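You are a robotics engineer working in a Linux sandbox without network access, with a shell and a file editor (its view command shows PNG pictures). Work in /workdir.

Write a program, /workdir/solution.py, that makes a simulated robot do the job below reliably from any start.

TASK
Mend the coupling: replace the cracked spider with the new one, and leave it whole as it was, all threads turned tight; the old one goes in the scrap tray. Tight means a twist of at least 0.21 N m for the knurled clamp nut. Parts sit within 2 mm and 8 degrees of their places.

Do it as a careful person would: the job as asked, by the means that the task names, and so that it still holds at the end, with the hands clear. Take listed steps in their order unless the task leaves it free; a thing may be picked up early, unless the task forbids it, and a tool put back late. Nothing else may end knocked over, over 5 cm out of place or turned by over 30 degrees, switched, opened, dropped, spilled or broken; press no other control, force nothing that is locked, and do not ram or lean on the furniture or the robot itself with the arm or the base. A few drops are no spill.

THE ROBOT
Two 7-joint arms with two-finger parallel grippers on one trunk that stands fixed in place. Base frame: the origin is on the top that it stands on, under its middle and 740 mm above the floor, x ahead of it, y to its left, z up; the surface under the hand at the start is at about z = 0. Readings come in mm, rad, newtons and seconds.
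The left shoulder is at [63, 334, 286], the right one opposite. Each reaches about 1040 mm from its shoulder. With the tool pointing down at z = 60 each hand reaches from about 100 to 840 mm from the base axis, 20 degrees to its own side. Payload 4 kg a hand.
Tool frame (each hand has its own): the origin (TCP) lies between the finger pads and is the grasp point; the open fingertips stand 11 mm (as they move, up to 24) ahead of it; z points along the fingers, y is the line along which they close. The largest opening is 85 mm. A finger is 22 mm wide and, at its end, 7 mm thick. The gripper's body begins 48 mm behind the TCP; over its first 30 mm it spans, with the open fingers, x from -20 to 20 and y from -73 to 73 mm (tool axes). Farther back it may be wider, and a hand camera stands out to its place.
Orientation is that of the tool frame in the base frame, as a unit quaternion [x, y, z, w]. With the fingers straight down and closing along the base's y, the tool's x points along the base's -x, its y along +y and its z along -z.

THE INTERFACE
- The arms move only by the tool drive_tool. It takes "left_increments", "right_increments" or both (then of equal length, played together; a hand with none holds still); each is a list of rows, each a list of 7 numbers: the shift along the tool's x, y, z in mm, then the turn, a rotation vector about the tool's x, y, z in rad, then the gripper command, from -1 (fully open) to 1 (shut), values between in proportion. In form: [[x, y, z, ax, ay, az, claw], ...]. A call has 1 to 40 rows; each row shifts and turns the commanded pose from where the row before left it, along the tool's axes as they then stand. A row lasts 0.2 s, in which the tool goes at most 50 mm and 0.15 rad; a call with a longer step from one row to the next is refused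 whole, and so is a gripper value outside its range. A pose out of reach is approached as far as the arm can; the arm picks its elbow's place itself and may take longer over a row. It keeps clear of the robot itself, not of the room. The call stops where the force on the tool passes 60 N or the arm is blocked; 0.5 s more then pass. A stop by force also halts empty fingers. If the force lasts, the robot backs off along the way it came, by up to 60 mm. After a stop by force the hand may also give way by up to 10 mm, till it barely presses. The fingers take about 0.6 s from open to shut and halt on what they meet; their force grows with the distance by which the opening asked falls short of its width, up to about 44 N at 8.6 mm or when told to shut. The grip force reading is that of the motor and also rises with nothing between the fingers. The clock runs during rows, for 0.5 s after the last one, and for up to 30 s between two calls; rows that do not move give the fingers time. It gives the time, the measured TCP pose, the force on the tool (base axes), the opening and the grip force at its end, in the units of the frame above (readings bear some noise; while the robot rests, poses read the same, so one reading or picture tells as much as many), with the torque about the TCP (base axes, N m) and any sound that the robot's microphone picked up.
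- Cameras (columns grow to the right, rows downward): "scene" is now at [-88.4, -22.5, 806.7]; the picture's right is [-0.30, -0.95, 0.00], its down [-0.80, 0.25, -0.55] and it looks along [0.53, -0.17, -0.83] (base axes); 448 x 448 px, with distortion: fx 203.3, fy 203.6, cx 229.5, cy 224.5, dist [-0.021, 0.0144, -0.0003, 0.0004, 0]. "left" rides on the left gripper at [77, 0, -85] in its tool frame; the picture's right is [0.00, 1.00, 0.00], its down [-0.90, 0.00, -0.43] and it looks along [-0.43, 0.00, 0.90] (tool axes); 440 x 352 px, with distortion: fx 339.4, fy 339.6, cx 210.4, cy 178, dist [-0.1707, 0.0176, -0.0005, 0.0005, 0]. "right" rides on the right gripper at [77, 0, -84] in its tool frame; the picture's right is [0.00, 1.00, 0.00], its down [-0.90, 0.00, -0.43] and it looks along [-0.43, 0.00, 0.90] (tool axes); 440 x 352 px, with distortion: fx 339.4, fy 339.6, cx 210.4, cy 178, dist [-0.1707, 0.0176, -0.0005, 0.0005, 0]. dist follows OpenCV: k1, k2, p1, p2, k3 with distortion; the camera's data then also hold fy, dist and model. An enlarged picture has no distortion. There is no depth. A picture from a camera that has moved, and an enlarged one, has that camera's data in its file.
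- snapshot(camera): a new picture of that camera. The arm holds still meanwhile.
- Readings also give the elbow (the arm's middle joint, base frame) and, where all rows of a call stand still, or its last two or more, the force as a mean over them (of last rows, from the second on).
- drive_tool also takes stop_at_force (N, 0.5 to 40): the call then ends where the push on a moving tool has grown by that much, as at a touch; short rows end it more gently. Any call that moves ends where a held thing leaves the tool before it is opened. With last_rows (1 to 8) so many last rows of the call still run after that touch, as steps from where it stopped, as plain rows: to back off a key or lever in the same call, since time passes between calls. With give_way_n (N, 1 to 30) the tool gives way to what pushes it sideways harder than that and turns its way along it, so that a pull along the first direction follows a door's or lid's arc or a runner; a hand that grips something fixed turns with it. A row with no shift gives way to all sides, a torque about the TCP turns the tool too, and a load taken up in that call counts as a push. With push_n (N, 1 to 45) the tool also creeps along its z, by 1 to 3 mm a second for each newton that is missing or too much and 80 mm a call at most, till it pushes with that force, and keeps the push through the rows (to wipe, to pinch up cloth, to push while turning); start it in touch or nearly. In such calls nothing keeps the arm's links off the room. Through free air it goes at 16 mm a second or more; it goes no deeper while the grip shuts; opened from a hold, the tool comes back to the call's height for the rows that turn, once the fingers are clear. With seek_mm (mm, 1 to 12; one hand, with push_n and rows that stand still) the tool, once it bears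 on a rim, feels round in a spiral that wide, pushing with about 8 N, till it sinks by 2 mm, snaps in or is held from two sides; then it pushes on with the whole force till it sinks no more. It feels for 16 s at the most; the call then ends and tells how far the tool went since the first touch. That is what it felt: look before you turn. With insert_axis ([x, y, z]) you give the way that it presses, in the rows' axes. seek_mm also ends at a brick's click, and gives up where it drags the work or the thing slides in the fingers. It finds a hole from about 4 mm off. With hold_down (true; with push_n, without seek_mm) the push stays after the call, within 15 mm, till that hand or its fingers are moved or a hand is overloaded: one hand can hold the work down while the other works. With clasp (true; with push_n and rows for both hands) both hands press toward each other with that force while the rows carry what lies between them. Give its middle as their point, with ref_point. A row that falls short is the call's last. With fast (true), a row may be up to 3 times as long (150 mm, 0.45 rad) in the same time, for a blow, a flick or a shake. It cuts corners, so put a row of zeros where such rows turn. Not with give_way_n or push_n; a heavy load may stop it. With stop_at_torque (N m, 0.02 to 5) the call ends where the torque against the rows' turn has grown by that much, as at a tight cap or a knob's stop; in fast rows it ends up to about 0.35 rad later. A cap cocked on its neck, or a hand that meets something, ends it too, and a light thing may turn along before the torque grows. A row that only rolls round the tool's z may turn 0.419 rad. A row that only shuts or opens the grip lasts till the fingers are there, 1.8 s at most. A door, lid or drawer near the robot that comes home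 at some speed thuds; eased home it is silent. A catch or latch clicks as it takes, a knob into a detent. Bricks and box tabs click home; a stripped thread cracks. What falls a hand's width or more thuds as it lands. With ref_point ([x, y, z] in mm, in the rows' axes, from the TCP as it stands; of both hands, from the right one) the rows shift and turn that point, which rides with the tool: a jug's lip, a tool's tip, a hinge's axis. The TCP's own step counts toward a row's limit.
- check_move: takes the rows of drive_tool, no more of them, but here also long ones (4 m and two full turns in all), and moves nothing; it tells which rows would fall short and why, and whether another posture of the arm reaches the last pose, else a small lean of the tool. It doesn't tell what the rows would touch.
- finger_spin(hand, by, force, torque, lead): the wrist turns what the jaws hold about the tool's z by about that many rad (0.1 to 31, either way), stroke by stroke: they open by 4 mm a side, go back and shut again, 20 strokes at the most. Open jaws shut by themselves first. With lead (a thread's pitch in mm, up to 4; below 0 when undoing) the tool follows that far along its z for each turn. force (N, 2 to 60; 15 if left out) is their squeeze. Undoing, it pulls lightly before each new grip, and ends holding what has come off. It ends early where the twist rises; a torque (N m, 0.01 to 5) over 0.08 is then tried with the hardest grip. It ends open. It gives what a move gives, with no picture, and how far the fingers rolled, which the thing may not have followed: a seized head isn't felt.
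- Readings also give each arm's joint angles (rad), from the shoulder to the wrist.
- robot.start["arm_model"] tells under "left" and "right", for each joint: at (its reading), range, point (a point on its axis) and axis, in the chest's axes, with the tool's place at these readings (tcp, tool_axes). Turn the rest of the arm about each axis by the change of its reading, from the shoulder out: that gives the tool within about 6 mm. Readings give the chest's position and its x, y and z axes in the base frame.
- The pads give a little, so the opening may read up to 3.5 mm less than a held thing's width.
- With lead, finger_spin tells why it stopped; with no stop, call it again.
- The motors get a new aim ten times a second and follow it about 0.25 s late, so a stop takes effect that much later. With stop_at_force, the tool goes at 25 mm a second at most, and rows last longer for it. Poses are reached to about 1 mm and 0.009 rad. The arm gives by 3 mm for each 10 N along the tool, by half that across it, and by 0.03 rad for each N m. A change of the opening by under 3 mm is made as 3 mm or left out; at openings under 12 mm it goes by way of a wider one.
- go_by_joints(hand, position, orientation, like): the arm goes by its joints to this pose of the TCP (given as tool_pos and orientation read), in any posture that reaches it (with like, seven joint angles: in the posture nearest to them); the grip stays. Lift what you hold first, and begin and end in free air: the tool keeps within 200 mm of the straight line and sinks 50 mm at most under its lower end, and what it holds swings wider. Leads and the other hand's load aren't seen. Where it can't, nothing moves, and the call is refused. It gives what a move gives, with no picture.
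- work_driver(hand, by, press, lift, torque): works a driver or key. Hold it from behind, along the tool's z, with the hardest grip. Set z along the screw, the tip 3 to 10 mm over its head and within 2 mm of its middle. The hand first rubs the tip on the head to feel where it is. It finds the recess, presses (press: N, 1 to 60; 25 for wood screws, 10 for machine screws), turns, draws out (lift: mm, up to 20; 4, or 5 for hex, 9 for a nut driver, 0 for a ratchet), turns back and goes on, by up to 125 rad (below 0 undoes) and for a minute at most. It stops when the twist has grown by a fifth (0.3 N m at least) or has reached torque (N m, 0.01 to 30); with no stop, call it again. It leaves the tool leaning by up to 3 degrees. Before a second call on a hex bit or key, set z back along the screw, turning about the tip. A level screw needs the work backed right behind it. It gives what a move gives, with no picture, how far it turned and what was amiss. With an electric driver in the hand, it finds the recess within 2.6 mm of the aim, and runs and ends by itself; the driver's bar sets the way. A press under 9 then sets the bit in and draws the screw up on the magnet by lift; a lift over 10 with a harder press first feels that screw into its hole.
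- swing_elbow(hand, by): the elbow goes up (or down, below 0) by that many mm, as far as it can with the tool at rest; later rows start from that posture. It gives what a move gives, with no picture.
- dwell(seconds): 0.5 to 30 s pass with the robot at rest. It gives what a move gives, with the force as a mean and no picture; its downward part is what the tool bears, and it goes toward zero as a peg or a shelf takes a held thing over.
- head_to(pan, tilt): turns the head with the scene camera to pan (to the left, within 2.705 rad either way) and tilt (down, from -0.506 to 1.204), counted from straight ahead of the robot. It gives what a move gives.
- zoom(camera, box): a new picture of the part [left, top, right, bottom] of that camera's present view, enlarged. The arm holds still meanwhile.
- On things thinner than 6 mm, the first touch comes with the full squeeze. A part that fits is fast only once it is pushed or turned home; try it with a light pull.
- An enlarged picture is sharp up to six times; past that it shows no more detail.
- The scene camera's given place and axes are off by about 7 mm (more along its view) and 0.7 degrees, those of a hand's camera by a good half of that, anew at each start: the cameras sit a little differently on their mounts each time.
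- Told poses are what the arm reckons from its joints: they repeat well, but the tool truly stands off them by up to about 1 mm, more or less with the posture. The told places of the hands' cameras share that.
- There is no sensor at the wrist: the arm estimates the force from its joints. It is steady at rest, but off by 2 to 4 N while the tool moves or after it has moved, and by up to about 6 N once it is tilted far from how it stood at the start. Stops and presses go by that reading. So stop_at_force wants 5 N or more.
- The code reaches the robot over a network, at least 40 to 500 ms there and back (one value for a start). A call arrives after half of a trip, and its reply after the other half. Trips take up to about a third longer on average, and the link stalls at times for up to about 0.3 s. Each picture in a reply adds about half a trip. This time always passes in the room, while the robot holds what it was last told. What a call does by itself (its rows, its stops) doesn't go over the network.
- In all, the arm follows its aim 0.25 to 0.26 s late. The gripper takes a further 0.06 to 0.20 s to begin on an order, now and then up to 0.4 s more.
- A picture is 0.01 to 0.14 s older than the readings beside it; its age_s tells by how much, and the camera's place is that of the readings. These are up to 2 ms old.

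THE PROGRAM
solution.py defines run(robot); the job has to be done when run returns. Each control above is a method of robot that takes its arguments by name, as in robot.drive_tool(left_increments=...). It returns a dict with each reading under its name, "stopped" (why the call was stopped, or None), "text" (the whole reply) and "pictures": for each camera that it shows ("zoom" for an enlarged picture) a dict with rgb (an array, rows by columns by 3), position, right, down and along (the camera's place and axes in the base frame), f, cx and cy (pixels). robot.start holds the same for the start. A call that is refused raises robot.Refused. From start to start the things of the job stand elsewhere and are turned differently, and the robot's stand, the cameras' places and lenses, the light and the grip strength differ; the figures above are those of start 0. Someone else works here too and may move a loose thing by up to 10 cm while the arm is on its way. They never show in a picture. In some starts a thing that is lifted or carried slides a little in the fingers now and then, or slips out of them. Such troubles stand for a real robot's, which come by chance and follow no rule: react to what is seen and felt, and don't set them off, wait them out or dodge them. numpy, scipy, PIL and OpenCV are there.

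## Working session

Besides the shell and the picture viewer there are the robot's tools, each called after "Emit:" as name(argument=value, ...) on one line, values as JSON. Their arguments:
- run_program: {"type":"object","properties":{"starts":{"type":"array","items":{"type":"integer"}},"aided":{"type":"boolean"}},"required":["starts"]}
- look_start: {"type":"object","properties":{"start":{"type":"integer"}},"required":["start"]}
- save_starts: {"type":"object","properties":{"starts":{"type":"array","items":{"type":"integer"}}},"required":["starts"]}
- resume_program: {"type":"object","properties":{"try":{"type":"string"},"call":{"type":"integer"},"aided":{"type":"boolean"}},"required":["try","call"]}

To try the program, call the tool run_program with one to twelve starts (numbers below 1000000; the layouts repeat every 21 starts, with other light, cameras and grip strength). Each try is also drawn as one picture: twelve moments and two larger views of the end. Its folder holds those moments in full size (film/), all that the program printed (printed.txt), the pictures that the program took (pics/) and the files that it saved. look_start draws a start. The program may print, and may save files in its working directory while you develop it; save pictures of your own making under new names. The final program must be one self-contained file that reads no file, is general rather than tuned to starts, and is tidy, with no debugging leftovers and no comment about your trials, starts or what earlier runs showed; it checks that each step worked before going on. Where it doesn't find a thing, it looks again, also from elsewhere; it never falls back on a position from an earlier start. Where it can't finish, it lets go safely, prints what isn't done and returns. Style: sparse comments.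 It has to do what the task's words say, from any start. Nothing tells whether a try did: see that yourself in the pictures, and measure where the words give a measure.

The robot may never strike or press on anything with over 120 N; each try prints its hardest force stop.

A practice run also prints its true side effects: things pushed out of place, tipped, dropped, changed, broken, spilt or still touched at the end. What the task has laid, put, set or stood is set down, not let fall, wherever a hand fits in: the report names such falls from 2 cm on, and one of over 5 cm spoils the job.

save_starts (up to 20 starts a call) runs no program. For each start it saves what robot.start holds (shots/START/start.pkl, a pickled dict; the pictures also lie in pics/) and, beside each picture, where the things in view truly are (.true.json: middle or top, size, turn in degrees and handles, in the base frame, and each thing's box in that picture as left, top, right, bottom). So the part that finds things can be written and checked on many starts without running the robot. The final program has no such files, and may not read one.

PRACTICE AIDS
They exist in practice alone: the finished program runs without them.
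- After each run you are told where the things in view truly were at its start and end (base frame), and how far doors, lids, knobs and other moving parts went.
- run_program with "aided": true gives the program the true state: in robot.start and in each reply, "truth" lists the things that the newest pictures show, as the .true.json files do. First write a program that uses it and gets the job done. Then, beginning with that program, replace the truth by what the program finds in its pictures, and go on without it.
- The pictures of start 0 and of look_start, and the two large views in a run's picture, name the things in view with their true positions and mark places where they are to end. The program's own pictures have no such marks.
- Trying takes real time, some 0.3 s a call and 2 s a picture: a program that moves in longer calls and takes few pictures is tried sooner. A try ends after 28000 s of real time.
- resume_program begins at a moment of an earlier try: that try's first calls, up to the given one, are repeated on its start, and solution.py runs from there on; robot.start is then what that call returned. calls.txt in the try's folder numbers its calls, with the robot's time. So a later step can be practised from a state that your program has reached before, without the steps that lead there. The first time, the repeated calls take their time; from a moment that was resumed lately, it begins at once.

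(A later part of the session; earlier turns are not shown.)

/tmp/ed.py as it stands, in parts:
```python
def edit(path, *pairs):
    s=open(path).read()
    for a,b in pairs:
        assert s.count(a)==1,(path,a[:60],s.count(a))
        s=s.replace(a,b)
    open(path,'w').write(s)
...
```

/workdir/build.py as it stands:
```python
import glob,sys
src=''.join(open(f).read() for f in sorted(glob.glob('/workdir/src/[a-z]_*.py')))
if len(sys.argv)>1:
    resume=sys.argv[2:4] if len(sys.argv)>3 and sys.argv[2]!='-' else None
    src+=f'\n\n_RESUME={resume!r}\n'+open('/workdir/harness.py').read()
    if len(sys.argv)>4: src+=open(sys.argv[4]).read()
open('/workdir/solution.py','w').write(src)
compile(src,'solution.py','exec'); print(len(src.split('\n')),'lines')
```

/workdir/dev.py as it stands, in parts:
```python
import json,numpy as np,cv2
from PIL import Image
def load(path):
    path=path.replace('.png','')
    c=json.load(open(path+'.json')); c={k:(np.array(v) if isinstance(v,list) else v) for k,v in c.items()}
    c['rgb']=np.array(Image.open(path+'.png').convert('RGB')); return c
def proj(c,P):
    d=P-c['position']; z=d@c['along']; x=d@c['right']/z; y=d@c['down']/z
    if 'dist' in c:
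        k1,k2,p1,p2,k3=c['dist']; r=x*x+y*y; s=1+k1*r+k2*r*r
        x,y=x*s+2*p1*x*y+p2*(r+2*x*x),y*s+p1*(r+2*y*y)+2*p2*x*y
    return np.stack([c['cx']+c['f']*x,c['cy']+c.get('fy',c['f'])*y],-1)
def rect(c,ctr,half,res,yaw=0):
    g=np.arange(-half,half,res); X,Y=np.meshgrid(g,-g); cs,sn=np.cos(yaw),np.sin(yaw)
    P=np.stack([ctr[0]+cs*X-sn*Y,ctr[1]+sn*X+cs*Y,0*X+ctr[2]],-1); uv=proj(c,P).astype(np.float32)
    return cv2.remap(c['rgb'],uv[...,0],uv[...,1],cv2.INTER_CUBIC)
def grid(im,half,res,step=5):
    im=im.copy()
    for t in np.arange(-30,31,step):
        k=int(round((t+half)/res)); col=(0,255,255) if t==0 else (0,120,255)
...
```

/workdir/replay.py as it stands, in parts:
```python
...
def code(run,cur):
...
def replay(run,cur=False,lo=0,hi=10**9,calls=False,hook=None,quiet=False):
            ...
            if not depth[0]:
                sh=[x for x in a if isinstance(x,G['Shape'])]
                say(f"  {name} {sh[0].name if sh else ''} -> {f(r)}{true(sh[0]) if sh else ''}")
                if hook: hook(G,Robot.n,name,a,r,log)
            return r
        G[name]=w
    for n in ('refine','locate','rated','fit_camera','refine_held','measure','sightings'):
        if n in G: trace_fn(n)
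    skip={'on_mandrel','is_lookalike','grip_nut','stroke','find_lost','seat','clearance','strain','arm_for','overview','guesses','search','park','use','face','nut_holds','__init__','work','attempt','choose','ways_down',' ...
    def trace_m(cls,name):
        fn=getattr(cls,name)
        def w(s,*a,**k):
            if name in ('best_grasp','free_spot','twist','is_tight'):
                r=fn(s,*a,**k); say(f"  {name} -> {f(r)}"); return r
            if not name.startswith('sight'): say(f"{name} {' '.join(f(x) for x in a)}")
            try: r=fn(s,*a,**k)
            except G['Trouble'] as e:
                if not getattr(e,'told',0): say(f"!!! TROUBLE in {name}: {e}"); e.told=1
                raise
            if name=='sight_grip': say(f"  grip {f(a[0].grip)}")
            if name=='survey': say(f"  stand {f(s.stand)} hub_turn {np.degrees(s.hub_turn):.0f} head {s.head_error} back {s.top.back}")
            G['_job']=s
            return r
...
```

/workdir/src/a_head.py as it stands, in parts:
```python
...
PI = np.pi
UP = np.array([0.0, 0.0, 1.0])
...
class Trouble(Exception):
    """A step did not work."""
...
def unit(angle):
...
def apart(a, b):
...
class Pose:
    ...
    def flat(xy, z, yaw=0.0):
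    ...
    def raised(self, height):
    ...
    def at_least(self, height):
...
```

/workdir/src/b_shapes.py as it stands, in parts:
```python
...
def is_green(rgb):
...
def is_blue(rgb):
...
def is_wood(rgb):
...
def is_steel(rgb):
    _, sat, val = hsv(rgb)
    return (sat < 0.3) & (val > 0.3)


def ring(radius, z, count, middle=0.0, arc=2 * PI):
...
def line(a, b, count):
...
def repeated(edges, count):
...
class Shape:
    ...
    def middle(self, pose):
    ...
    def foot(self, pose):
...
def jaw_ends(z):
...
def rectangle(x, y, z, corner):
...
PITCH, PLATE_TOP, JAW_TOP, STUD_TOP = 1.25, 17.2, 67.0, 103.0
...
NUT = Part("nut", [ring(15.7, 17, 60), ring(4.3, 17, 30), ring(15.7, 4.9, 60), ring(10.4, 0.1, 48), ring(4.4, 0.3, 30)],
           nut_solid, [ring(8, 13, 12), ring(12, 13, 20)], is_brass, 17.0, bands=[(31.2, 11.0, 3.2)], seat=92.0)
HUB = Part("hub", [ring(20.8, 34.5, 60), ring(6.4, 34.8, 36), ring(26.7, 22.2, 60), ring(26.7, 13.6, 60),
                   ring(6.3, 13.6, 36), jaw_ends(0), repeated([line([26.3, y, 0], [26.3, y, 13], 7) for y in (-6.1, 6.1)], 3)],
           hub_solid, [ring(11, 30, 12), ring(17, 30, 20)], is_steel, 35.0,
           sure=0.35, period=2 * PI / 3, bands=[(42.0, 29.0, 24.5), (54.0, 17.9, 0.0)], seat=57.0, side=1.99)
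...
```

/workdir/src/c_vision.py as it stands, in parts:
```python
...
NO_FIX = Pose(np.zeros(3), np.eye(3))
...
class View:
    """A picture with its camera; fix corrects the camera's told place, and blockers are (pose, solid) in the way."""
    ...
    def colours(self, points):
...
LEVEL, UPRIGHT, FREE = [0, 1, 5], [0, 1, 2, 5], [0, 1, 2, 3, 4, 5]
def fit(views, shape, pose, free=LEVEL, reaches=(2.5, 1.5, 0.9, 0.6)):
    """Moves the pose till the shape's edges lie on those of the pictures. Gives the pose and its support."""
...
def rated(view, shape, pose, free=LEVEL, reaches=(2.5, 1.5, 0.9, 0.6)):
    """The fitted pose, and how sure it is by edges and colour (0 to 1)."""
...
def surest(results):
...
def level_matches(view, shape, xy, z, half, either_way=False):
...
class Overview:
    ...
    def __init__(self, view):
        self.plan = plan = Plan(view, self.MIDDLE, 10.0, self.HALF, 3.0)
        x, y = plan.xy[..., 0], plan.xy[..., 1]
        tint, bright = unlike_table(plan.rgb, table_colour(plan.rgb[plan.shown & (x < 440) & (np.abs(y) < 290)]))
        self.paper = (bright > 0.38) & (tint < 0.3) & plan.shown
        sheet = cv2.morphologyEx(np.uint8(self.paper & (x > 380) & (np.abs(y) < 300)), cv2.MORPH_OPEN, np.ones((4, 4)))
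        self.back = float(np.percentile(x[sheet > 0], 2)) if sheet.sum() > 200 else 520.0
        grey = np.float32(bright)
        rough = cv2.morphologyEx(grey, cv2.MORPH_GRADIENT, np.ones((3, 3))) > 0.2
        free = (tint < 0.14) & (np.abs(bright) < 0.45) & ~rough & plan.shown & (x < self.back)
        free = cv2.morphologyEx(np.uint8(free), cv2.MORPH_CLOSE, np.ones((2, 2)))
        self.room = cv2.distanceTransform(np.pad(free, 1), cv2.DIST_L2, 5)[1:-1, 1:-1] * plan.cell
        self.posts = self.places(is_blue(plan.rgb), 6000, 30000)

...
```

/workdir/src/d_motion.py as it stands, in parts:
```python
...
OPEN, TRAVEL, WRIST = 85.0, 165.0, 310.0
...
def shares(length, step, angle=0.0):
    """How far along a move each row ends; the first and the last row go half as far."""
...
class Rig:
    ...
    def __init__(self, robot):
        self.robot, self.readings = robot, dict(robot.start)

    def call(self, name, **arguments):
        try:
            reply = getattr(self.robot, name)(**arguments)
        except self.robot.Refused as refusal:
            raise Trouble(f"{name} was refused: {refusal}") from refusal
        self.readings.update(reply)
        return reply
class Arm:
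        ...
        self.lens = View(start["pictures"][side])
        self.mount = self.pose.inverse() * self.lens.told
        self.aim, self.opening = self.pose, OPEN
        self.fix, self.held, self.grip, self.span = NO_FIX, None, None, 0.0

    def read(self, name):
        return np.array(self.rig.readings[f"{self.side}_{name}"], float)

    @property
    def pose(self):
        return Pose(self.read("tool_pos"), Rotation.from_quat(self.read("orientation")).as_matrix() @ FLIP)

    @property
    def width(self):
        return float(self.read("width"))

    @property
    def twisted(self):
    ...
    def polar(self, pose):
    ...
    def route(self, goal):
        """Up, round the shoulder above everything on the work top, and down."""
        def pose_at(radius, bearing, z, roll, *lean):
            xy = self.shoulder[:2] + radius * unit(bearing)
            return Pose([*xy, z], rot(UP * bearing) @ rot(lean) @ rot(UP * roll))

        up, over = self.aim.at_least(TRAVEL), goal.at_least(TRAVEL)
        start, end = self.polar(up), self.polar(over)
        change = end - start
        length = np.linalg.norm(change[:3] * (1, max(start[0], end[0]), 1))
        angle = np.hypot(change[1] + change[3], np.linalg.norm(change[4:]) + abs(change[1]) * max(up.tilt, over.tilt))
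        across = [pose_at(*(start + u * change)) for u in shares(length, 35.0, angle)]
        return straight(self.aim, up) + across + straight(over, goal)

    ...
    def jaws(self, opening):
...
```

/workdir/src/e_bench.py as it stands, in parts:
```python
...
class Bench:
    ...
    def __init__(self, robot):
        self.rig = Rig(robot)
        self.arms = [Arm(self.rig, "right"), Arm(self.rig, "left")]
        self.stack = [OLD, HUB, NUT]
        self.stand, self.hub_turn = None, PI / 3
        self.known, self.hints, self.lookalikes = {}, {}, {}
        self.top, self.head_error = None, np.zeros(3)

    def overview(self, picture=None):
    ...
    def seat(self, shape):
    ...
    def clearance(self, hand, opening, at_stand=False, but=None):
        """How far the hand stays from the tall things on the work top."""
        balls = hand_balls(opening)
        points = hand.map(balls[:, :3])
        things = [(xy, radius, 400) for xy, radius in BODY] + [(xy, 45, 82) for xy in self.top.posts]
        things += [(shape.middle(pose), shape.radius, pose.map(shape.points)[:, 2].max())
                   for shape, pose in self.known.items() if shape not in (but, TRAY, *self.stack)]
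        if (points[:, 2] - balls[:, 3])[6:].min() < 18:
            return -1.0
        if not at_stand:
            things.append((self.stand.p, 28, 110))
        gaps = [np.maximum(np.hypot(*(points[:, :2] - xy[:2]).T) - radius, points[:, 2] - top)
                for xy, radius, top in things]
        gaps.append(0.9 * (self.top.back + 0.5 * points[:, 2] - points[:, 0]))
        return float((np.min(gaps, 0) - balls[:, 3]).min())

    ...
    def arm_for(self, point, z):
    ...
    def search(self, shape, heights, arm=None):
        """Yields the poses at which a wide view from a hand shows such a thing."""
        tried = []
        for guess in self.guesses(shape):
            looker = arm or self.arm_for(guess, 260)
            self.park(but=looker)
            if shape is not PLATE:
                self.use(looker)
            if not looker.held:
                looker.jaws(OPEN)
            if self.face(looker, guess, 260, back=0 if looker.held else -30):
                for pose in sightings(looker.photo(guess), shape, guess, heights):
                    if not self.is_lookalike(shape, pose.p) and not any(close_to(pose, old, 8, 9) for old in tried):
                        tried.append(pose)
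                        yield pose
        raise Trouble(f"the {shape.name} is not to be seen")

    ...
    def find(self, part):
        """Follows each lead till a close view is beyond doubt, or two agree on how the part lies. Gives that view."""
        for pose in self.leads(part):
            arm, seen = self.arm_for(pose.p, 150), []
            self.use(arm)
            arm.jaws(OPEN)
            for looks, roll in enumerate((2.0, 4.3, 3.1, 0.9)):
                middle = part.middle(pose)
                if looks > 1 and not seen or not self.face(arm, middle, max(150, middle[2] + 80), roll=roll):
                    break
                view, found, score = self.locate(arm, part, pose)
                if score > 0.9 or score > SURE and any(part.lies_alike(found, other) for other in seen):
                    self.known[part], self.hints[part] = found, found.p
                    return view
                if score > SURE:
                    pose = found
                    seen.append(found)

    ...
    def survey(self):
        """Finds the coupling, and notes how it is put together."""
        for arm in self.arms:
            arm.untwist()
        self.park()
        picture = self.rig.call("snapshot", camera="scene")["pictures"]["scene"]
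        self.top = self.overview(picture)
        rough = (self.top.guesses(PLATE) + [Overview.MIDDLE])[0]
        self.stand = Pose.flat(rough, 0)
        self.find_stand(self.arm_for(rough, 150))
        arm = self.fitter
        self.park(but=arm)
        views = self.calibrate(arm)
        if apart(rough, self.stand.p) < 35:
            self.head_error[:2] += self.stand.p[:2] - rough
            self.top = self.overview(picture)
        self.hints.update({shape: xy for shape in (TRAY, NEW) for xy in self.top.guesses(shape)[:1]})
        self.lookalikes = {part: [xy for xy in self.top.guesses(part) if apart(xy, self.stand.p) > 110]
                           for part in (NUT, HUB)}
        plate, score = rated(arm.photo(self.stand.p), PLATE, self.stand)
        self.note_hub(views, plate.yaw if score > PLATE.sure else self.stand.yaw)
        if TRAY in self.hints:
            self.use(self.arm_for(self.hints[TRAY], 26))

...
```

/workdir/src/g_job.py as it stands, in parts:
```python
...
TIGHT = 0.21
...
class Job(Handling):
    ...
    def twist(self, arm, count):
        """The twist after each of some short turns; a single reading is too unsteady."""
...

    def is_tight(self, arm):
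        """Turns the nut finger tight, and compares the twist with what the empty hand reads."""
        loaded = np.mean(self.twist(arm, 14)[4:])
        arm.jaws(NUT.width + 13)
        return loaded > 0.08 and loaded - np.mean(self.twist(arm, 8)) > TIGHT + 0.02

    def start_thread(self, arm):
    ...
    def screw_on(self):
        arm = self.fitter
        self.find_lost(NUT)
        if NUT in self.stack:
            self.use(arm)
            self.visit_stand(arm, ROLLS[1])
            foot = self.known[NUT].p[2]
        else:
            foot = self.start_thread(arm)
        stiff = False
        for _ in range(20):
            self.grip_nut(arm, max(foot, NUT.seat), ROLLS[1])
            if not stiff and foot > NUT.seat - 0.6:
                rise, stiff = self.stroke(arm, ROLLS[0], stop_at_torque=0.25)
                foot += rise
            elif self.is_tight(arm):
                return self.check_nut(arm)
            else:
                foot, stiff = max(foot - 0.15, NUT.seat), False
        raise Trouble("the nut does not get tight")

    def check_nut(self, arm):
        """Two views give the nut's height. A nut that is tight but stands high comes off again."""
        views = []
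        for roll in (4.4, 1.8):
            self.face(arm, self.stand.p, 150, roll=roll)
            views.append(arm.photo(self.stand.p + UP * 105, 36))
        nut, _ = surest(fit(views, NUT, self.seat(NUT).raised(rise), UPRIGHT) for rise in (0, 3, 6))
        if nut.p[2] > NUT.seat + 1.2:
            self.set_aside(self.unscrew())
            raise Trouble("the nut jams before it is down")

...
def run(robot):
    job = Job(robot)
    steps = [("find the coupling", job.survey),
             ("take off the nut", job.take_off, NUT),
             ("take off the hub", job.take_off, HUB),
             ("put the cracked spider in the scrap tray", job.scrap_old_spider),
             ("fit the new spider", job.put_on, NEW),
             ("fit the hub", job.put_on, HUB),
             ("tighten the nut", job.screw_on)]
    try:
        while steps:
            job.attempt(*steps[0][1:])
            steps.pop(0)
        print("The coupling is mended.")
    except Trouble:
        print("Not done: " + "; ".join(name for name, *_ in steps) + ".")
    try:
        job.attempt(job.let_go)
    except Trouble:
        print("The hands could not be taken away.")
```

View /tmp/m.png

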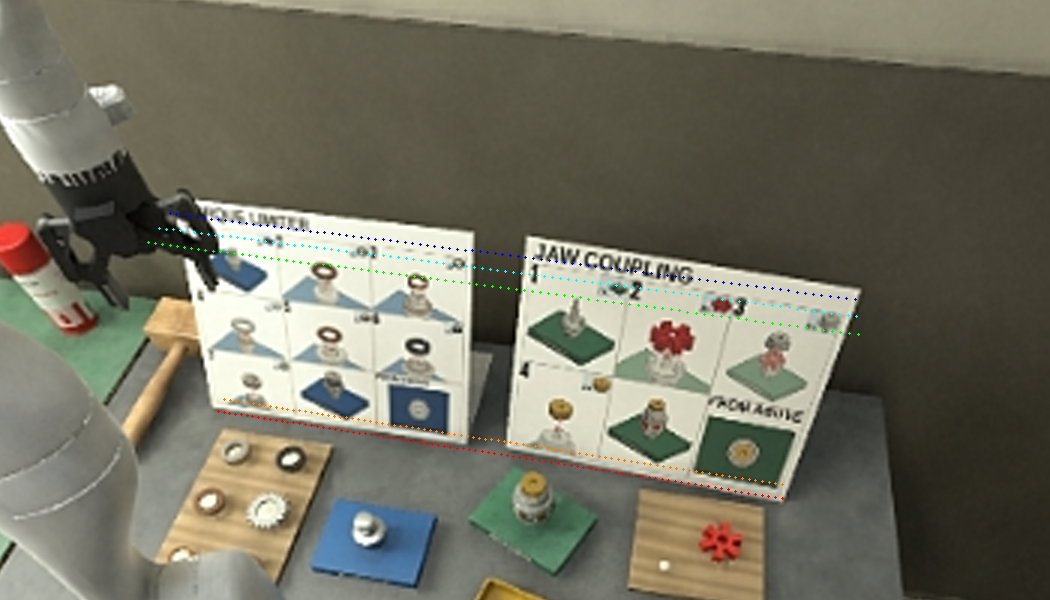

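```bash
cd /workdir && cat /tmp/ed.py; cat > /tmp/e1.py <<'E'
import sys; sys.path.insert(0,'/tmp')
from ed import *
edit('/workdir/src/d_motion.py',
('''        self.robot, self.readings = robot, dict(robot.start)

    def call''','''        self.robot, self.readings = robot, dict(robot.start)
        self.back = np.inf

    def room_ahead(self, points):
        """How far points are from the leaflets, which lean back from a line at x = back."""
        return 0.9 * (self.back + 0.5 * points[:, 2] - points[:, 0])

    def call'''),
('''        up, over = self.aim.at_least(TRAVEL), goal.at_least(TRAVEL)
        start, end = self.polar(up), self.polar(over)
        change = end - start
        length = np.linalg.norm(change[:3] * (1, max(start[0], end[0]), 1))
        angle = np.hypot(change[1] + change[3], np.linalg.norm(change[4:]) + abs(change[1]) * max(up.tilt, over.tilt))
        across = [pose_at(*(start + u * change)) for u in shares(length, 35.0, angle)]
        return''','''        for height in (TRAVEL, 240, 320):
            up, over = self.aim.at_least(height), goal.at_least(height)
            start, end = self.polar(up), self.polar(over)
            change = end - start
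            length = np.linalg.norm(change[:3] * (1, max(start[0], end[0]), 1))
            leaning = np.linalg.norm(change[4:]) + abs(change[1]) * max(up.tilt, over.tilt)
            angle = np.hypot(change[1] + change[3], leaning)
            across = [pose_at(*(start + u * change)) for u in shares(length, 35.0, angle)]
            if self.rig.room_ahead(np.array([pose.p for pose in across])).min() > 70:
                break
        return'''))
edit('/workdir/src/e_bench.py',
('''        gaps.append(0.9 * (self.top.back + 0.5 * points[:, 2] - points[:, 0]))
''','''        gaps.append(self.rig.room_ahead(points))
'''),
('''    @property
    def fitter''','''    def looker(self, point):
        """The nearer arm, but rather one whose camera is already calibrated."""
        return min(self.arms, key=lambda arm: apart(point, arm.shoulder) + 150 * (arm.fix is NO_FIX))

    @property
    def fitter'''),
('looker = arm or self.arm_for(guess, 260)','looker = arm or self.looker(guess)'),
('arm, seen = self.arm_for(pose.p, 150), []','arm, seen = self.looker(pose.p), []'),
('''        self.top = self.overview(picture)
        rough =''','''        self.top = self.overview(picture)
        self.rig.back = self.top.back - 5
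        rough ='''))
edit('/workdir/src/b_shapes.py',('return (sat < 0.3) & (val > 0.3)','return (sat < 0.3) & (val > 0.16)'))
E
python3 /tmp/e1.py && cat > /tmp/collect.py <<'E'
import sys; sys.path.insert(0,'/workdir')
import replay, numpy as np, pickle
out=[]
def mk(run):
    def hook(G,n,name,a,r,log):
        if name=='measure' and a[1].name=='hub':
            view,part,guess=a
            t=[t for t in log[n][2].get('truth',[]) if 'upper' in t['name']]
            out.append(dict(run=run,n=n,pic=list(log[n][2]['pictures'].values())[-1],cam=(view.camera.p,view.camera.R),guess=(guess.p,guess.R),score=r[1],mid=part.middle(r[0]),truth=t[0] if t else None))
    return hook
run,hi=sys.argv[1],int(sys.argv[2])
replay.replay(run,hi=hi,hook=mk(run),quiet=True)
pickle.dump(out,open(f'/tmp/hub_{run}.pkl','wb')); print(len(out))
E
(timeout 570 python3 /tmp/collect.py 015_start10 410 > /tmp/c1.txt 2>&1 &) ; timeout 570 python3 /tmp/collect.py 015_start14 390; sleep 100; cat /tmp/c1.txt
```

```text
def edit(path, *pairs):
    s=open(path).read()
    for a,b in pairs:
        assert s.count(a)==1,(path,a[:60],s.count(a))
        s=s.replace(a,b)
    open(path,'w').write(s)
def between(path,a,b):
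    s=open(path).read(); i=s.index(a); return s[i:s.index(b,i)]
Trouble: the hub slipped out of the fingers.
Trouble: the hub slipped out of the fingers.
33
```

```bash
cd /workdir && sleep 60; cat /tmp/c1.txt; cat > /tmp/thub.py <<'E'
import sys; sys.path.insert(0,'/workdir')
import replay, numpy as np, pickle
G={'__name__':'s'}; exec(replay.code(None,True),G)
for d in pickle.load(open(f'/tmp/hub_{sys.argv[1]}.pkl','rb')):
    v=G['View'](d['pic']); v.camera=G['Pose'](*d['cam'])
    pose,s=G['measure'](v,G['HUB'],G['Pose'](*d['guess']))
    m=G['HUB'].middle(pose); t=d['truth']
    ok=t is not None and np.linalg.norm(m-t['centre'])<12
    print(d['n'],'old %.2f new %.2f'%(d['score'],s),'TRUE' if ok else 'false',m.round(),'tilt %.0f foot %.0f'%(np.degrees(pose.tilt),G['HUB'].foot(pose)),flush=True)
E
(timeout 500 python3 /tmp/thub.py 015_start10 > /tmp/o10.txt 2>&1 &); timeout 500 python3 /tmp/thub.py 015_start14 > /tmp/o14.txt; sleep 45; cat /tmp/o14.txt; echo; cat /tmp/o10.txt
```

```text
122 old 0.79 new 0.75 TRUE [ 265. -189.   54.] tilt 1 foot 36
239 old 0.90 new 0.90 TRUE [ 267. -189.   18.] tilt 1 foot 0
252 old 0.14 new 0.30 false [  70. -395.   32.] tilt 51 foot 0
255 old 0.12 new 0.29 false [  81. -394.   34.] tilt 51 foot 2
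258 old 0.43 new 0.48 false [ 235. -472.   34.] tilt 114 foot 7
261 old 0.38 new 0.49 false [ 210. -479.   40.] tilt 91 foot 13
264 old 0.01 new 0.01 false [ 211. -578.   18.] tilt 176 foot 0
267 old 0.02 new 0.02 false [ 210. -577.   20.] tilt 4 foot 1
270 old 0.00 new 0.02 false [  75. -546.   19.] tilt 4 foot -0
273 old 0.01 new 0.04 false [  56. -526.   30.] tilt 60 foot 0
279 old 0.90 new 0.90 false [ 368. -204.   17.] tilt 180 foot 0
282 old 0.95 new 0.95 false [ 368. -204.   18.] tilt 179 foot 1
287 old 0.75 new 0.85 false [ 368. -205.   18.] tilt 180 foot 0
301 old 0.88 new 0.88 TRUE [ 367. -205.   17.] tilt 180 foot 0
304 old 0.92 new 0.92 TRUE [ 367. -205.   18.] tilt 179 foot 1
309 old 0.71 new 0.86 TRUE [ 367. -205.   18.] tilt 180 foot 0
317 old 0.79 new 0.77 TRUE [378. -57.  65.] tilt 114 foot 39
327 old 0.48 new 0.74 TRUE [378. -60.  26.] tilt 113 foot 0
332 old 0.84 new 0.84 TRUE [379. -60.  27.] tilt 114 foot 1
335 old 0.89 new 0.89 TRUE [379. -59.  27.] tilt 114 foot 1
339 old 0.44 new 0.71 TRUE [378. -60.  26.] tilt 113 foot 0
344 old 0.85 new 0.85 TRUE [379. -59.  27.] tilt 114 foot 0
347 old 0.88 new 0.88 TRUE [379. -59.  27.] tilt 114 foot 1
351 old 0.39 new 0.72 TRUE [378. -60.  26.] tilt 113 foot 0
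356 old 0.84 new 0.84 TRUE [379. -59.  27.] tilt 114 foot 0
359 old 0.89 new 0.89 TRUE [379. -59.  27.] tilt 114 foot 1
363 old 0.46 new 0.72 TRUE [378. -60.  26.] tilt 113 foot 0
368 old 0.84 new 0.85 TRUE [379. -60.  27.] tilt 114 foot 0
371 old 0.89 new 0.89 TRUE [379. -59.  27.] tilt 114 foot 1
375 old 0.47 new 0.71 TRUE [378. -60.  26.] tilt 113 foot 0
380 old 0.85 new 0.85 TRUE [379. -60.  27.] tilt 114 foot 0
383 old 0.89 new 0.89 TRUE [379. -59.  27.] tilt 114 foot 1
387 old 0.43 new 0.73 TRUE [378. -60.  26.] tilt 113 foot 0

Traceback (most recent call last):
  File "/tmp/thub.py", line 4, in <module>
    for d in pickle.load(open(f'/tmp/hub_{sys.argv[1]}.pkl','rb')):
                         ~~~~^^^^^^^^^^^^^^^^^^^^^^^^^^^^^^^^^^^^
FileNotFoundError: [Errno 2] No such file or directory: '/tmp/hub_015_start10.pkl'
```

```bash
cd /workdir && (nohup python3 /tmp/collect.py 015_start10 410 > /tmp/c1.txt 2>&1 &) ; cat /tmp/ts.py; timeout 500 python3 /tmp/ts.py 2>&1 | tail -50 | cut -c1-200
```

```text
import sys; sys.path[:0]=['/workdir','/tmp']
from tst import *
import pickle,gzip
# set-screw detection on all close views of a level hub
res=[]
for run in ['014_start15','014_start26','014_start22','014_start29','013_start2','013_start35','014_start34']:
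    log=pickle.load(gzip.open(f'/workdir/runs/{run}/rec.pkl.gz'))
    for n,(name,k,r) in enumerate(log[:520]):
        if name!='zoom' or n<90: continue
        for t in r.get('truth',[]):
            if t['name']=='upper coupling hub' and t.get('tilt',0)<3 and t['centre'][2]<20:
                v=View(r['pictures']['zoom'])
                if np.abs(v.project(np.array(t['centre']))-v.size/2).max()>60: continue
                pose,s=measure(v,HUB,Pose.flat(t['centre'],0,np.radians(t['yaw'])))
                b=screw_bearing(v,pose); cam=np.arctan2(*(v.camera.p-pose.p)[1::-1]); true=np.radians(t['yaw'])+PI/2
                steep=np.degrees(np.arctan2(apart(v.camera.p,pose.p)-21,v.camera.p[2]-27))
                res.append((round(abs(np.degrees(wrap(true-cam)))),round(steep),None if b is None else round(np.degrees(wrap(b-true)))))
print(sorted(res,key=lambda r:r[0]))
[(0, 14, -1), (0, 19, 0), (0, 20, 0), (0, 21, -1), (1, 18, 0), (1, 19, 0), (1, 19, 1), (1, 18, -1), (1, 18, 0), (2, 19, -2), (3, 17, 1), (3, 20, -1), (8, 16, 0), (10, 14, -1), (17, 28, -1), (22, 21, 0
```

```bash
cd /workdir && for f in tm tw tm2 td; do echo "== $f"; cat /tmp/$f.py; done | cut -c1-220; cat tst.py
```

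```text
== tm
import sys; sys.path[:0]=['/workdir','/tmp']
from tst import *
import pickle
D=pickle.load(open('/workdir/drops.pkl','rb'))
def view(d): return View(d['pic'],Pose(*d['fix']),[(Pose(*d['hand']),finger_solid(d['width']))])
ims=[]
for i,d in enumerate(D):
    t=d['truth']
    if not d['half'] or not t: continue
    part=globals()[d['part']]; v=view(d); t0=time.time()
    rng=np.random.default_rng(i)
    pose,score=measure(v,part,Pose.flat(np.array(t['centre'][:2])+rng.uniform(-9,9,2),0))
    err=part.middle(pose)-t['centre']; tt=t['tilt'] if part is not NEW else min(t['tilt'],180-t['tilt'])
    bad=np.abs(err).max()>3 or abs(np.degrees(pose.tilt)-tt)>5
    print(i,d['part'],f"true t{t['tilt']} got t{np.degrees(pose.tilt):.0f} err{err.round(1)} s{score:.2f} {time.time()-t0:.1f}s",'BAD' if bad else '')
    if bad: im=draw(v,part,pose,1); cv2.putText(im,str(i),(3,20),0,0.7,(0,255,255),2); ims.append(im)
if ims: tile(ims[:12],4,scale=0.85)
== tw
import sys; sys.path[:0]=['/workdir','/tmp']
from tst import *
import pickle
D=pickle.load(open('/workdir/drops.pkl','rb'))
def view(d): return View(d['pic'],Pose(*d['fix']),[(Pose(*d['hand']),finger_solid(d['width']))])
for i,d in enumerate(D):
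    t=d['truth']
    if d['half'] or not t: continue
    part=globals()[d['part']]; v=view(d); t0=time.time()
    c=sightings(v,part,d['point'][:2]+np.random.default_rng(i).uniform(-60,60,2),[0,14])
    print(i,d['part'],t['tilt'],' '.join(f"{'*' if apart(part.middle(p),t['centre'])<15 else '-'}" for p in c),f'{time.time()-t0:.1f}s')
== tm2
import sys; sys.path[:0]=['/workdir','/tmp']
from tst import *
import pickle
D=pickle.load(open('/workdir/tilted.pkl','rb'))
ims=[]
for i,d in enumerate(D):
    t=d['truth']; part=globals()[d['part']]
    if part is NEW: continue
    v=View(d['pic'],NO_FIX,[(Pose(*d['hand']),finger_solid(d['width']))]); t0=time.time()
    rng=np.random.default_rng(i)
    pose,score=measure(v,part,Pose.flat(np.array(t['centre'][:2])+rng.uniform(-9,9,2),0))
    err=part.middle(pose)-t['centre']; tt=t['tilt']
    bad=np.abs(err).max()>7 or abs(np.degrees(pose.tilt)-tt)>6
    print(i,d['run'],d['n'],d['part'],f"true t{t['tilt']} got t{np.degrees(pose.tilt):.0f} err{err.round(0)} s{score:.2f} {time.time()-t0:.1f}s",'BAD' if bad else '')
    if bad: im=draw(v,part,pose,1); cv2.putText(im,str(i),(3,20),0,0.7,(0,255,255),2); ims.append(im)
if ims: tile(ims[:12],4,scale=0.75)
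== td
import sys; sys.path[:0]=['/workdir','/tmp']
from tst import *
import pickle
S=pickle.load(open('/workdir/scenes.pkl','rb'))
names={'knurled clamp nut':NUT,'upper coupling hub':HUB,'new spider':NEW}
for run,L in S.items():
    if len(L)<2: continue
    T={t['name']:np.array(t['centre']) for t in L[0][2] if 'centre' in t}
    e=T['coupling stand'][:2]-Overview(View(L[0][1])).guesses(PLATE)[0]
    def ov(p):
        v=View(p); v.camera=Pose(v.told.p+np.r_[e,0],v.told.R); return Overview(v)
    a=ov(L[0][1]); out=[]; seen=set()
    for n,p,tr in L[1:]:
        b=ov(p)
        for t in tr:
            if t['name'] in names and np.abs(T.get(t['name'],1e3)-t['centre']).max()>20 and t['centre'][2]<45 and tuple(t['centre']) not in seen:
                seen.add(tuple(t['centre']))
                c=b.changes(names[t['name']],a); d=[apart(x,t['centre']) for x in c]
                out.append(f"{names[t['name']].name[:3]}{min(d,default=999):.0f}/{len(c)}"+(f"@{n}{t['centre']}" if min(d,default=999)>18 else ''))
    print(run[-7:],' '.join(out))
import glob,sys,json,time
import numpy as np,cv2
from PIL import Image
from dev import load
src=''.join(open(f).read() for f in sorted(glob.glob('/workdir/src/[a-c]_*.py')))
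exec(src)
def draw(view,shape,pose,k=2):
    im=cv2.resize(view.rgb.astype(np.uint8),None,fx=k,fy=k,interpolation=cv2.INTER_CUBIC)
    seen=view.sees(shape,pose)
    for u,v in view.project(pose.map(shape.points[seen])):
        cv2.circle(im,(int(round(((u+.5)*k-.5)*16)),int(round(((v+.5)*k-.5)*16))),20,(0,255,255),-1,cv2.LINE_AA,4)
    return im
def tile(ims,cols,out='/tmp/m.png',scale=1):
    h=max(i.shape[0] for i in ims);w=max(i.shape[1] for i in ims);M=np.zeros((h*((len(ims)+cols-1)//cols),w*cols,3),np.uint8)
    for k,i in enumerate(ims): M[(k//cols)*h:(k//cols)*h+i.shape[0],(k%cols)*w:(k%cols)*w+i.shape[1]]=i
    Image.fromarray(cv2.resize(M,None,fx=scale,fy=scale,interpolation=cv2.INTER_AREA)).save(out)
def truth(s): return {t['name']:t for t in json.load(open(f'/workdir/shots/{s}/pics/000_scene.true.json'))['things']}
np.set_printoptions(precision=2,suppress=True,linewidth=170)
```

```bash
cd /workdir && timeout 300 python3 /tmp/td.py 2>&1 | cut -c1-200; timeout 250 python3 /tmp/tm2.py | grep -c BAD; cat /tmp/c1.txt
```

```text
start25 hub15/5 nut7/1 nut8/2 hub12/5 hub9/5 nut7/2 hub9/6 nut6/2 hub15/6 hub9/5 nut5/1
start29 hub6/5 nut3/1 nut2/1 hub6/7 new4/1 nut2/1 new1/1 hub8/5 nut999/0@216[55.0, 27.0, 16.0] new1/1 hub5/9 new0/1 hub21/9@250[440.0, -37.0, 18.0]
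start30 hub7/2 nut2/2 nut375/1@120[536.0, 34.0, 9.0] hub11/8 new3/1 new3/1 new3/1
start33 hub8/6 nut2/1 nut6/1 hub8/3 nut5/1
start34 hub2/2 nut1/1 nut2/1 hub2/3 new4/1 nut1/3 hub6/5 nut0/1 nut2/1 new1/1 hub6/10 hub4/6 nut1/3
start39 hub8/2 nut1/2 nut0/2
start10 hub11/2 nut3/5
start18 
start22 nut4/2
start26 nut6/2
11
```

```bash
cd /workdir && timeout 550 python3 /tmp/tm2.py > /tmp/tm2.txt; wc -l /tmp/tm2.txt; grep BAD /tmp/tm2.txt; cat /tmp/c1.txt
```

```text
24 /tmp/tm2.txt
0 014_start10 193 HUB true t135 got t135 err[6. 2. 7.] s0.88 4.6s BAD
1 014_start10 197 HUB true t135 got t136 err[ 1.  0. 10.] s0.81 4.5s BAD
2 014_start10 204 HUB true t135 got t136 err[6. 2. 7.] s0.88 4.3s BAD
3 014_start10 207 HUB true t135 got t136 err[-6.  3.  7.] s0.94 4.4s BAD
4 014_start10 211 HUB true t135 got t136 err[-1.  1. 10.] s0.83 4.6s BAD
17 014_start26 234 HUB true t114 got t114 err[-2. -2. 10.] s0.68 6.4s BAD
18 014_start26 238 HUB true t114 got t115 err[-4.  1.  8.] s0.71 6.0s BAD
19 014_start26 285 HUB true t114 got t114 err[4. 5. 7.] s0.77 4.8s BAD
20 014_start26 288 HUB true t114 got t114 err[4. 5. 7.] s0.77 4.5s BAD
21 014_start26 362 NUT true t90 got t90 err[-1.  0.  8.] s0.96 2.0s BAD
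22 014_start26 366 NUT true t90 got t90 err[-2. -2.  7.] s0.84 3.1s BAD
```

```bash
cd /workdir && cat /tmp/c1.txt; ls /tmp/hub_*; cat src/[a-g]_*.py | awk 'length>120{c++} END{print c}'; for f in src/[a-g]_*.py; do awk -v f=$(basename $f) 'length>120{print f":"NR": "$0}' $f; done
```

```text
/tmp/hub_015_start10.pkl
/tmp/hub_015_start14.pkl
11
b_shapes.py:75:     """Edges of a thing in its own frame (origin under its middle), the solid that can hide them, and points of its colour."""
b_shapes.py:167:     return repeated([line([x, corner - y, z], [x, y - corner, z], 26), line([corner - x, y, z], [x - corner, y, z], 34)], 2)
b_shapes.py:178:                    ring(6.3, 13.6, 36), jaw_ends(0), repeated([line([26.3, y, 0], [26.3, y, 13], 7) for y in (-6.1, 6.1)], 3)],
b_shapes.py:184:               [repeated([line([18, 0, JAW_TOP], [25, 0, JAW_TOP], 3)], 3)], is_steel, JAW_TOP, sure=0.3, period=2 * PI / 3)
b_shapes.py:187: TRAY = Shape("scrap tray", [rectangle(70, 55, 24, 9)], lambda points: points[..., 2] < 0, [rectangle(64, 49, 24, 4)[::4]],
c_vision.py:220:         new = all(apart(pose.p, other.p) > 0.25 * shape.radius or pose.R[:, 2] @ other.R[:, 2] < 0.98 for other in poses)
c_vision.py:260:     wall = [view.colours(hub.p + np.c_[21.1 * unit(bearings).T, np.full(len(bearings), z)]).mean(1) for z in range(24, 32)]
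c_vision.py:345:     heights = np.select([own | (tint < 0.2) & (bright < 0.35), is_green(rgb) | is_blue(rgb), is_wood(rgb)], [0, 18, 13], 30)
e_bench.py:283:         hub, _ = surest(fit(views, HUB, Pose.flat(self.stand.p, HUB.seat, plate_yaw + turn), [0, 1]) for turn in (0, PI / 3))
f_handling.py:53:         """The arm, the hand's pose and the width to grip. A square grip is best, or else one that can right the part."""
f_handling.py:62:             cost += 70 * sum(apart(hand.p, other.p) < 20 and abs(hand.R[:, 1] @ other.R[:, 1]) > 0.93 for other in failed)
```

```bash
cd /workdir && (nohup python3 /tmp/thub.py 015_start10 > /tmp/o10.txt 2>&1 &); cat > /tmp/e2.py <<'E'
import sys; sys.path.insert(0,'/tmp')
from ed import *
edit('/workdir/src/b_shapes.py',
('''    """Edges of a thing in its own frame (origin under its middle), the solid that can hide them, and points of its colour."""''',
 '''    """A thing's edges (origin under its middle), the solid that can hide them, and points that have its colour."""'''),
('''    return repeated([line([x, corner - y, z], [x, y - corner, z], 26), line([corner - x, y, z], [x - corner, y, z], 34)], 2)
''','''    sides = [line([x, corner - y, z], [x, y - corner, z], 26), line([corner - x, y, z], [x - corner, y, z], 34)]
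    return repeated(sides, 2)
'''),
('''                   ring(6.3, 13.6, 36), jaw_ends(0), repeated([line([26.3, y, 0], [26.3, y, 13], 7) for y in (-6.1, 6.1)], 3)],
''','''                   ring(6.3, 13.6, 36), jaw_ends(0),
                   repeated([line([26.3, y, 0], [26.3, y, 13], 7) for y in (-6.1, 6.1)], 3)],
'''),
('''3)], 3)], is_steel, JAW_TOP, sure=0.3, period=2 * PI / 3)''','''3)], 3)], is_steel, JAW_TOP,
              sure=0.3, period=2 * PI / 3)'''),
('''lambda points: points[..., 2] < 0, [rectangle(64, 49, 24, 4)[::4]],
             is_yellow,''','''lambda points: points[..., 2] < 0,
             [rectangle(64, 49, 24, 4)[::4]], is_yellow,'''))
edit('/workdir/src/c_vision.py',
('''        new = all(apart(pose.p, other.p) > 0.25 * shape.radius or pose.R[:, 2] @ other.R[:, 2] < 0.98 for other in poses)
''','''        new = all(apart(pose.p, old.p) > 0.25 * shape.radius or pose.R[:, 2] @ old.R[:, 2] < 0.98 for old in poses)
'''),
('''    wall = [view.colours(hub.p + np.c_[21.1 * unit(bearings).T, np.full(len(bearings), z)]).mean(1) for z in range(24, 32)]
''','''    rim = hub.p + np.c_[21.1 * unit(bearings).T, np.zeros(len(bearings))]
    wall = [view.colours(rim + UP * z).mean(1) for z in range(24, 32)]
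'''),
('''    heights = np.select([own | (tint < 0.2) & (bright < 0.35), is_green(rgb) | is_blue(rgb), is_wood(rgb)], [0, 18, 13], 30)
''','''    bare = own | (tint < 0.2) & (bright < 0.35)
    heights = np.select([bare, is_green(rgb) | is_blue(rgb), is_wood(rgb)], [0, 18, 13], 30)
'''),
('''if sheet.sum() > 200 else 520.0''','''if sheet.sum() > 200 else float(x.max())'''))
edit('/workdir/src/e_bench.py',
('''        hub, _ = surest(fit(views, HUB, Pose.flat(self.stand.p, HUB.seat, plate_yaw + turn), [0, 1]) for turn in (0, PI / 3))
''','''        starts = [Pose.flat(self.stand.p, HUB.seat, plate_yaw + turn) for turn in (0, PI / 3)]
        hub, _ = surest(fit(views, HUB, start, [0, 1]) for start in starts)
'''),
('self.stand, self.hub_turn = None, PI / 3','self.stand, self.hub_turn = None, 0.0'))
edit('/workdir/src/f_handling.py',
('''"""The arm, the hand's pose and the width to grip. A square grip is best, or else one that can right the part."""''',
 '''"""The arm, the hand's pose and the width to grip: a square grip, or else one that can right the part."""'''),
('''            cost += 70 * sum(apart(hand.p, other.p) < 20 and abs(hand.R[:, 1] @ other.R[:, 1]) > 0.93 for other in failed)
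''','''            cost += 70 * sum(apart(hand.p, old.p) < 20 and abs(hand.R[:, 1] @ old.R[:, 1]) > 0.93 for old in failed)
'''))
edit('/workdir/src/g_job.py',
('''    def is_tight(self, arm):
        """Turns the nut finger tight, and compares the twist with what the empty hand reads."""
        loaded = np.mean(self.twist(arm, 14)[4:])
        arm.jaws(NUT.width + 13)
        return loaded > 0.08 and loaded - np.mean(self.twist(arm, 8)) > TIGHT + 0.02
''','''    def tighten(self, arm):
        """Turns the nut finger tight. Gives the twist, less what the empty hand reads."""
        loaded = np.mean(self.twist(arm, 14)[4:])
        arm.jaws(NUT.width + 13)
        return loaded - np.mean(self.twist(arm, 8)) if loaded > 0.08 else 0.0
'''),
('''            elif self.is_tight(arm):
                return self.check_nut(arm)
''','''            elif (twist := self.tighten(arm)) > TIGHT + 0.02:
                self.check_nut(arm)
                print(f"The nut is down, and took a twist of {twist:.2f} N m.")
                return
'''),
('''        nut, _ = surest(fit(views, NUT, self.seat(NUT).raised(rise), UPRIGHT) for rise in (0, 3, 6))
''','''        nut, score = surest(fit(views, NUT, self.seat(NUT).raised(rise), UPRIGHT) for rise in (0, 3, 6))
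        if score < NUT.sure:
            raise Trouble("the nut is not to be seen on the coupling")
'''),
('''    except Trouble:
        print("Not done: " + "; ".join(name for name, *_ in steps) + ".")
''','''    except Exception as error:
        print(f"Stopped: {error}. Not done: " + "; ".join(name for name, *_ in steps) + ".")
'''))
E
python3 /tmp/e2.py && python3 build.py && cat > /tmp/tn.py <<'E'
import sys; sys.path[:0]=['/workdir','/tmp']
from tst import *
import pickle,gzip
for run in ['015_start25','015_start39','015_start18','015_start34','015_start26','015_start22','015_start29','013_start2','013_start35']:
    log=pickle.load(gzip.open(f'/workdir/runs/{run}/rec.pkl.gz'))
    z=[r for name,k,r in log if name=='zoom'][-2:]
    out=[]
    for r in z:
        v=View(r['pictures']['zoom']); t=[t for t in r['truth'] if 'clamp' in t['name']][0]
        out.append(surest(rated(v,NUT,s,UPRIGHT) for s in level_matches(v,NUT,t['centre'],92,22))[1])
    print(run,np.round(out,2))
E
timeout 400 python3 /tmp/tn.py; cat /tmp/o10.txt
```

```text
1651 lines
015_start25 [0.94 0.96]
015_start39 [0.95 0.96]
015_start18 [0.94 0.93]
015_start34 [0.95 0.97]
015_start26 [0.94 0.97]
015_start22 [0.91 0.95]
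015_start29 [0.93 0.91]
013_start2 [0.97 0.97]
013_start35 [0.94 0.97]
108 old 0.89 new 0.82 TRUE [388. 225.  57.] tilt 1 foot 39
169 old 0.94 new 0.94 TRUE [389. 225.  18.] tilt 1 foot 0
```

```bash
cd /workdir && python3 build.py dev - - x_slip.py && sed -i "s/'is_tight'/'tighten'/; s/'arm_for',/'arm_for','looker',/" replay.py && grep -n "tighten\|looker" replay.py | cut -c1-120
```

```text
1702 lines
64:    skip={'on_mandrel','is_lookalike','grip_nut','stroke','find_lost','seat','clearance','strain','arm_for','looker',
68:            if name in ('best_grasp','free_spot','twist','tighten'):
```

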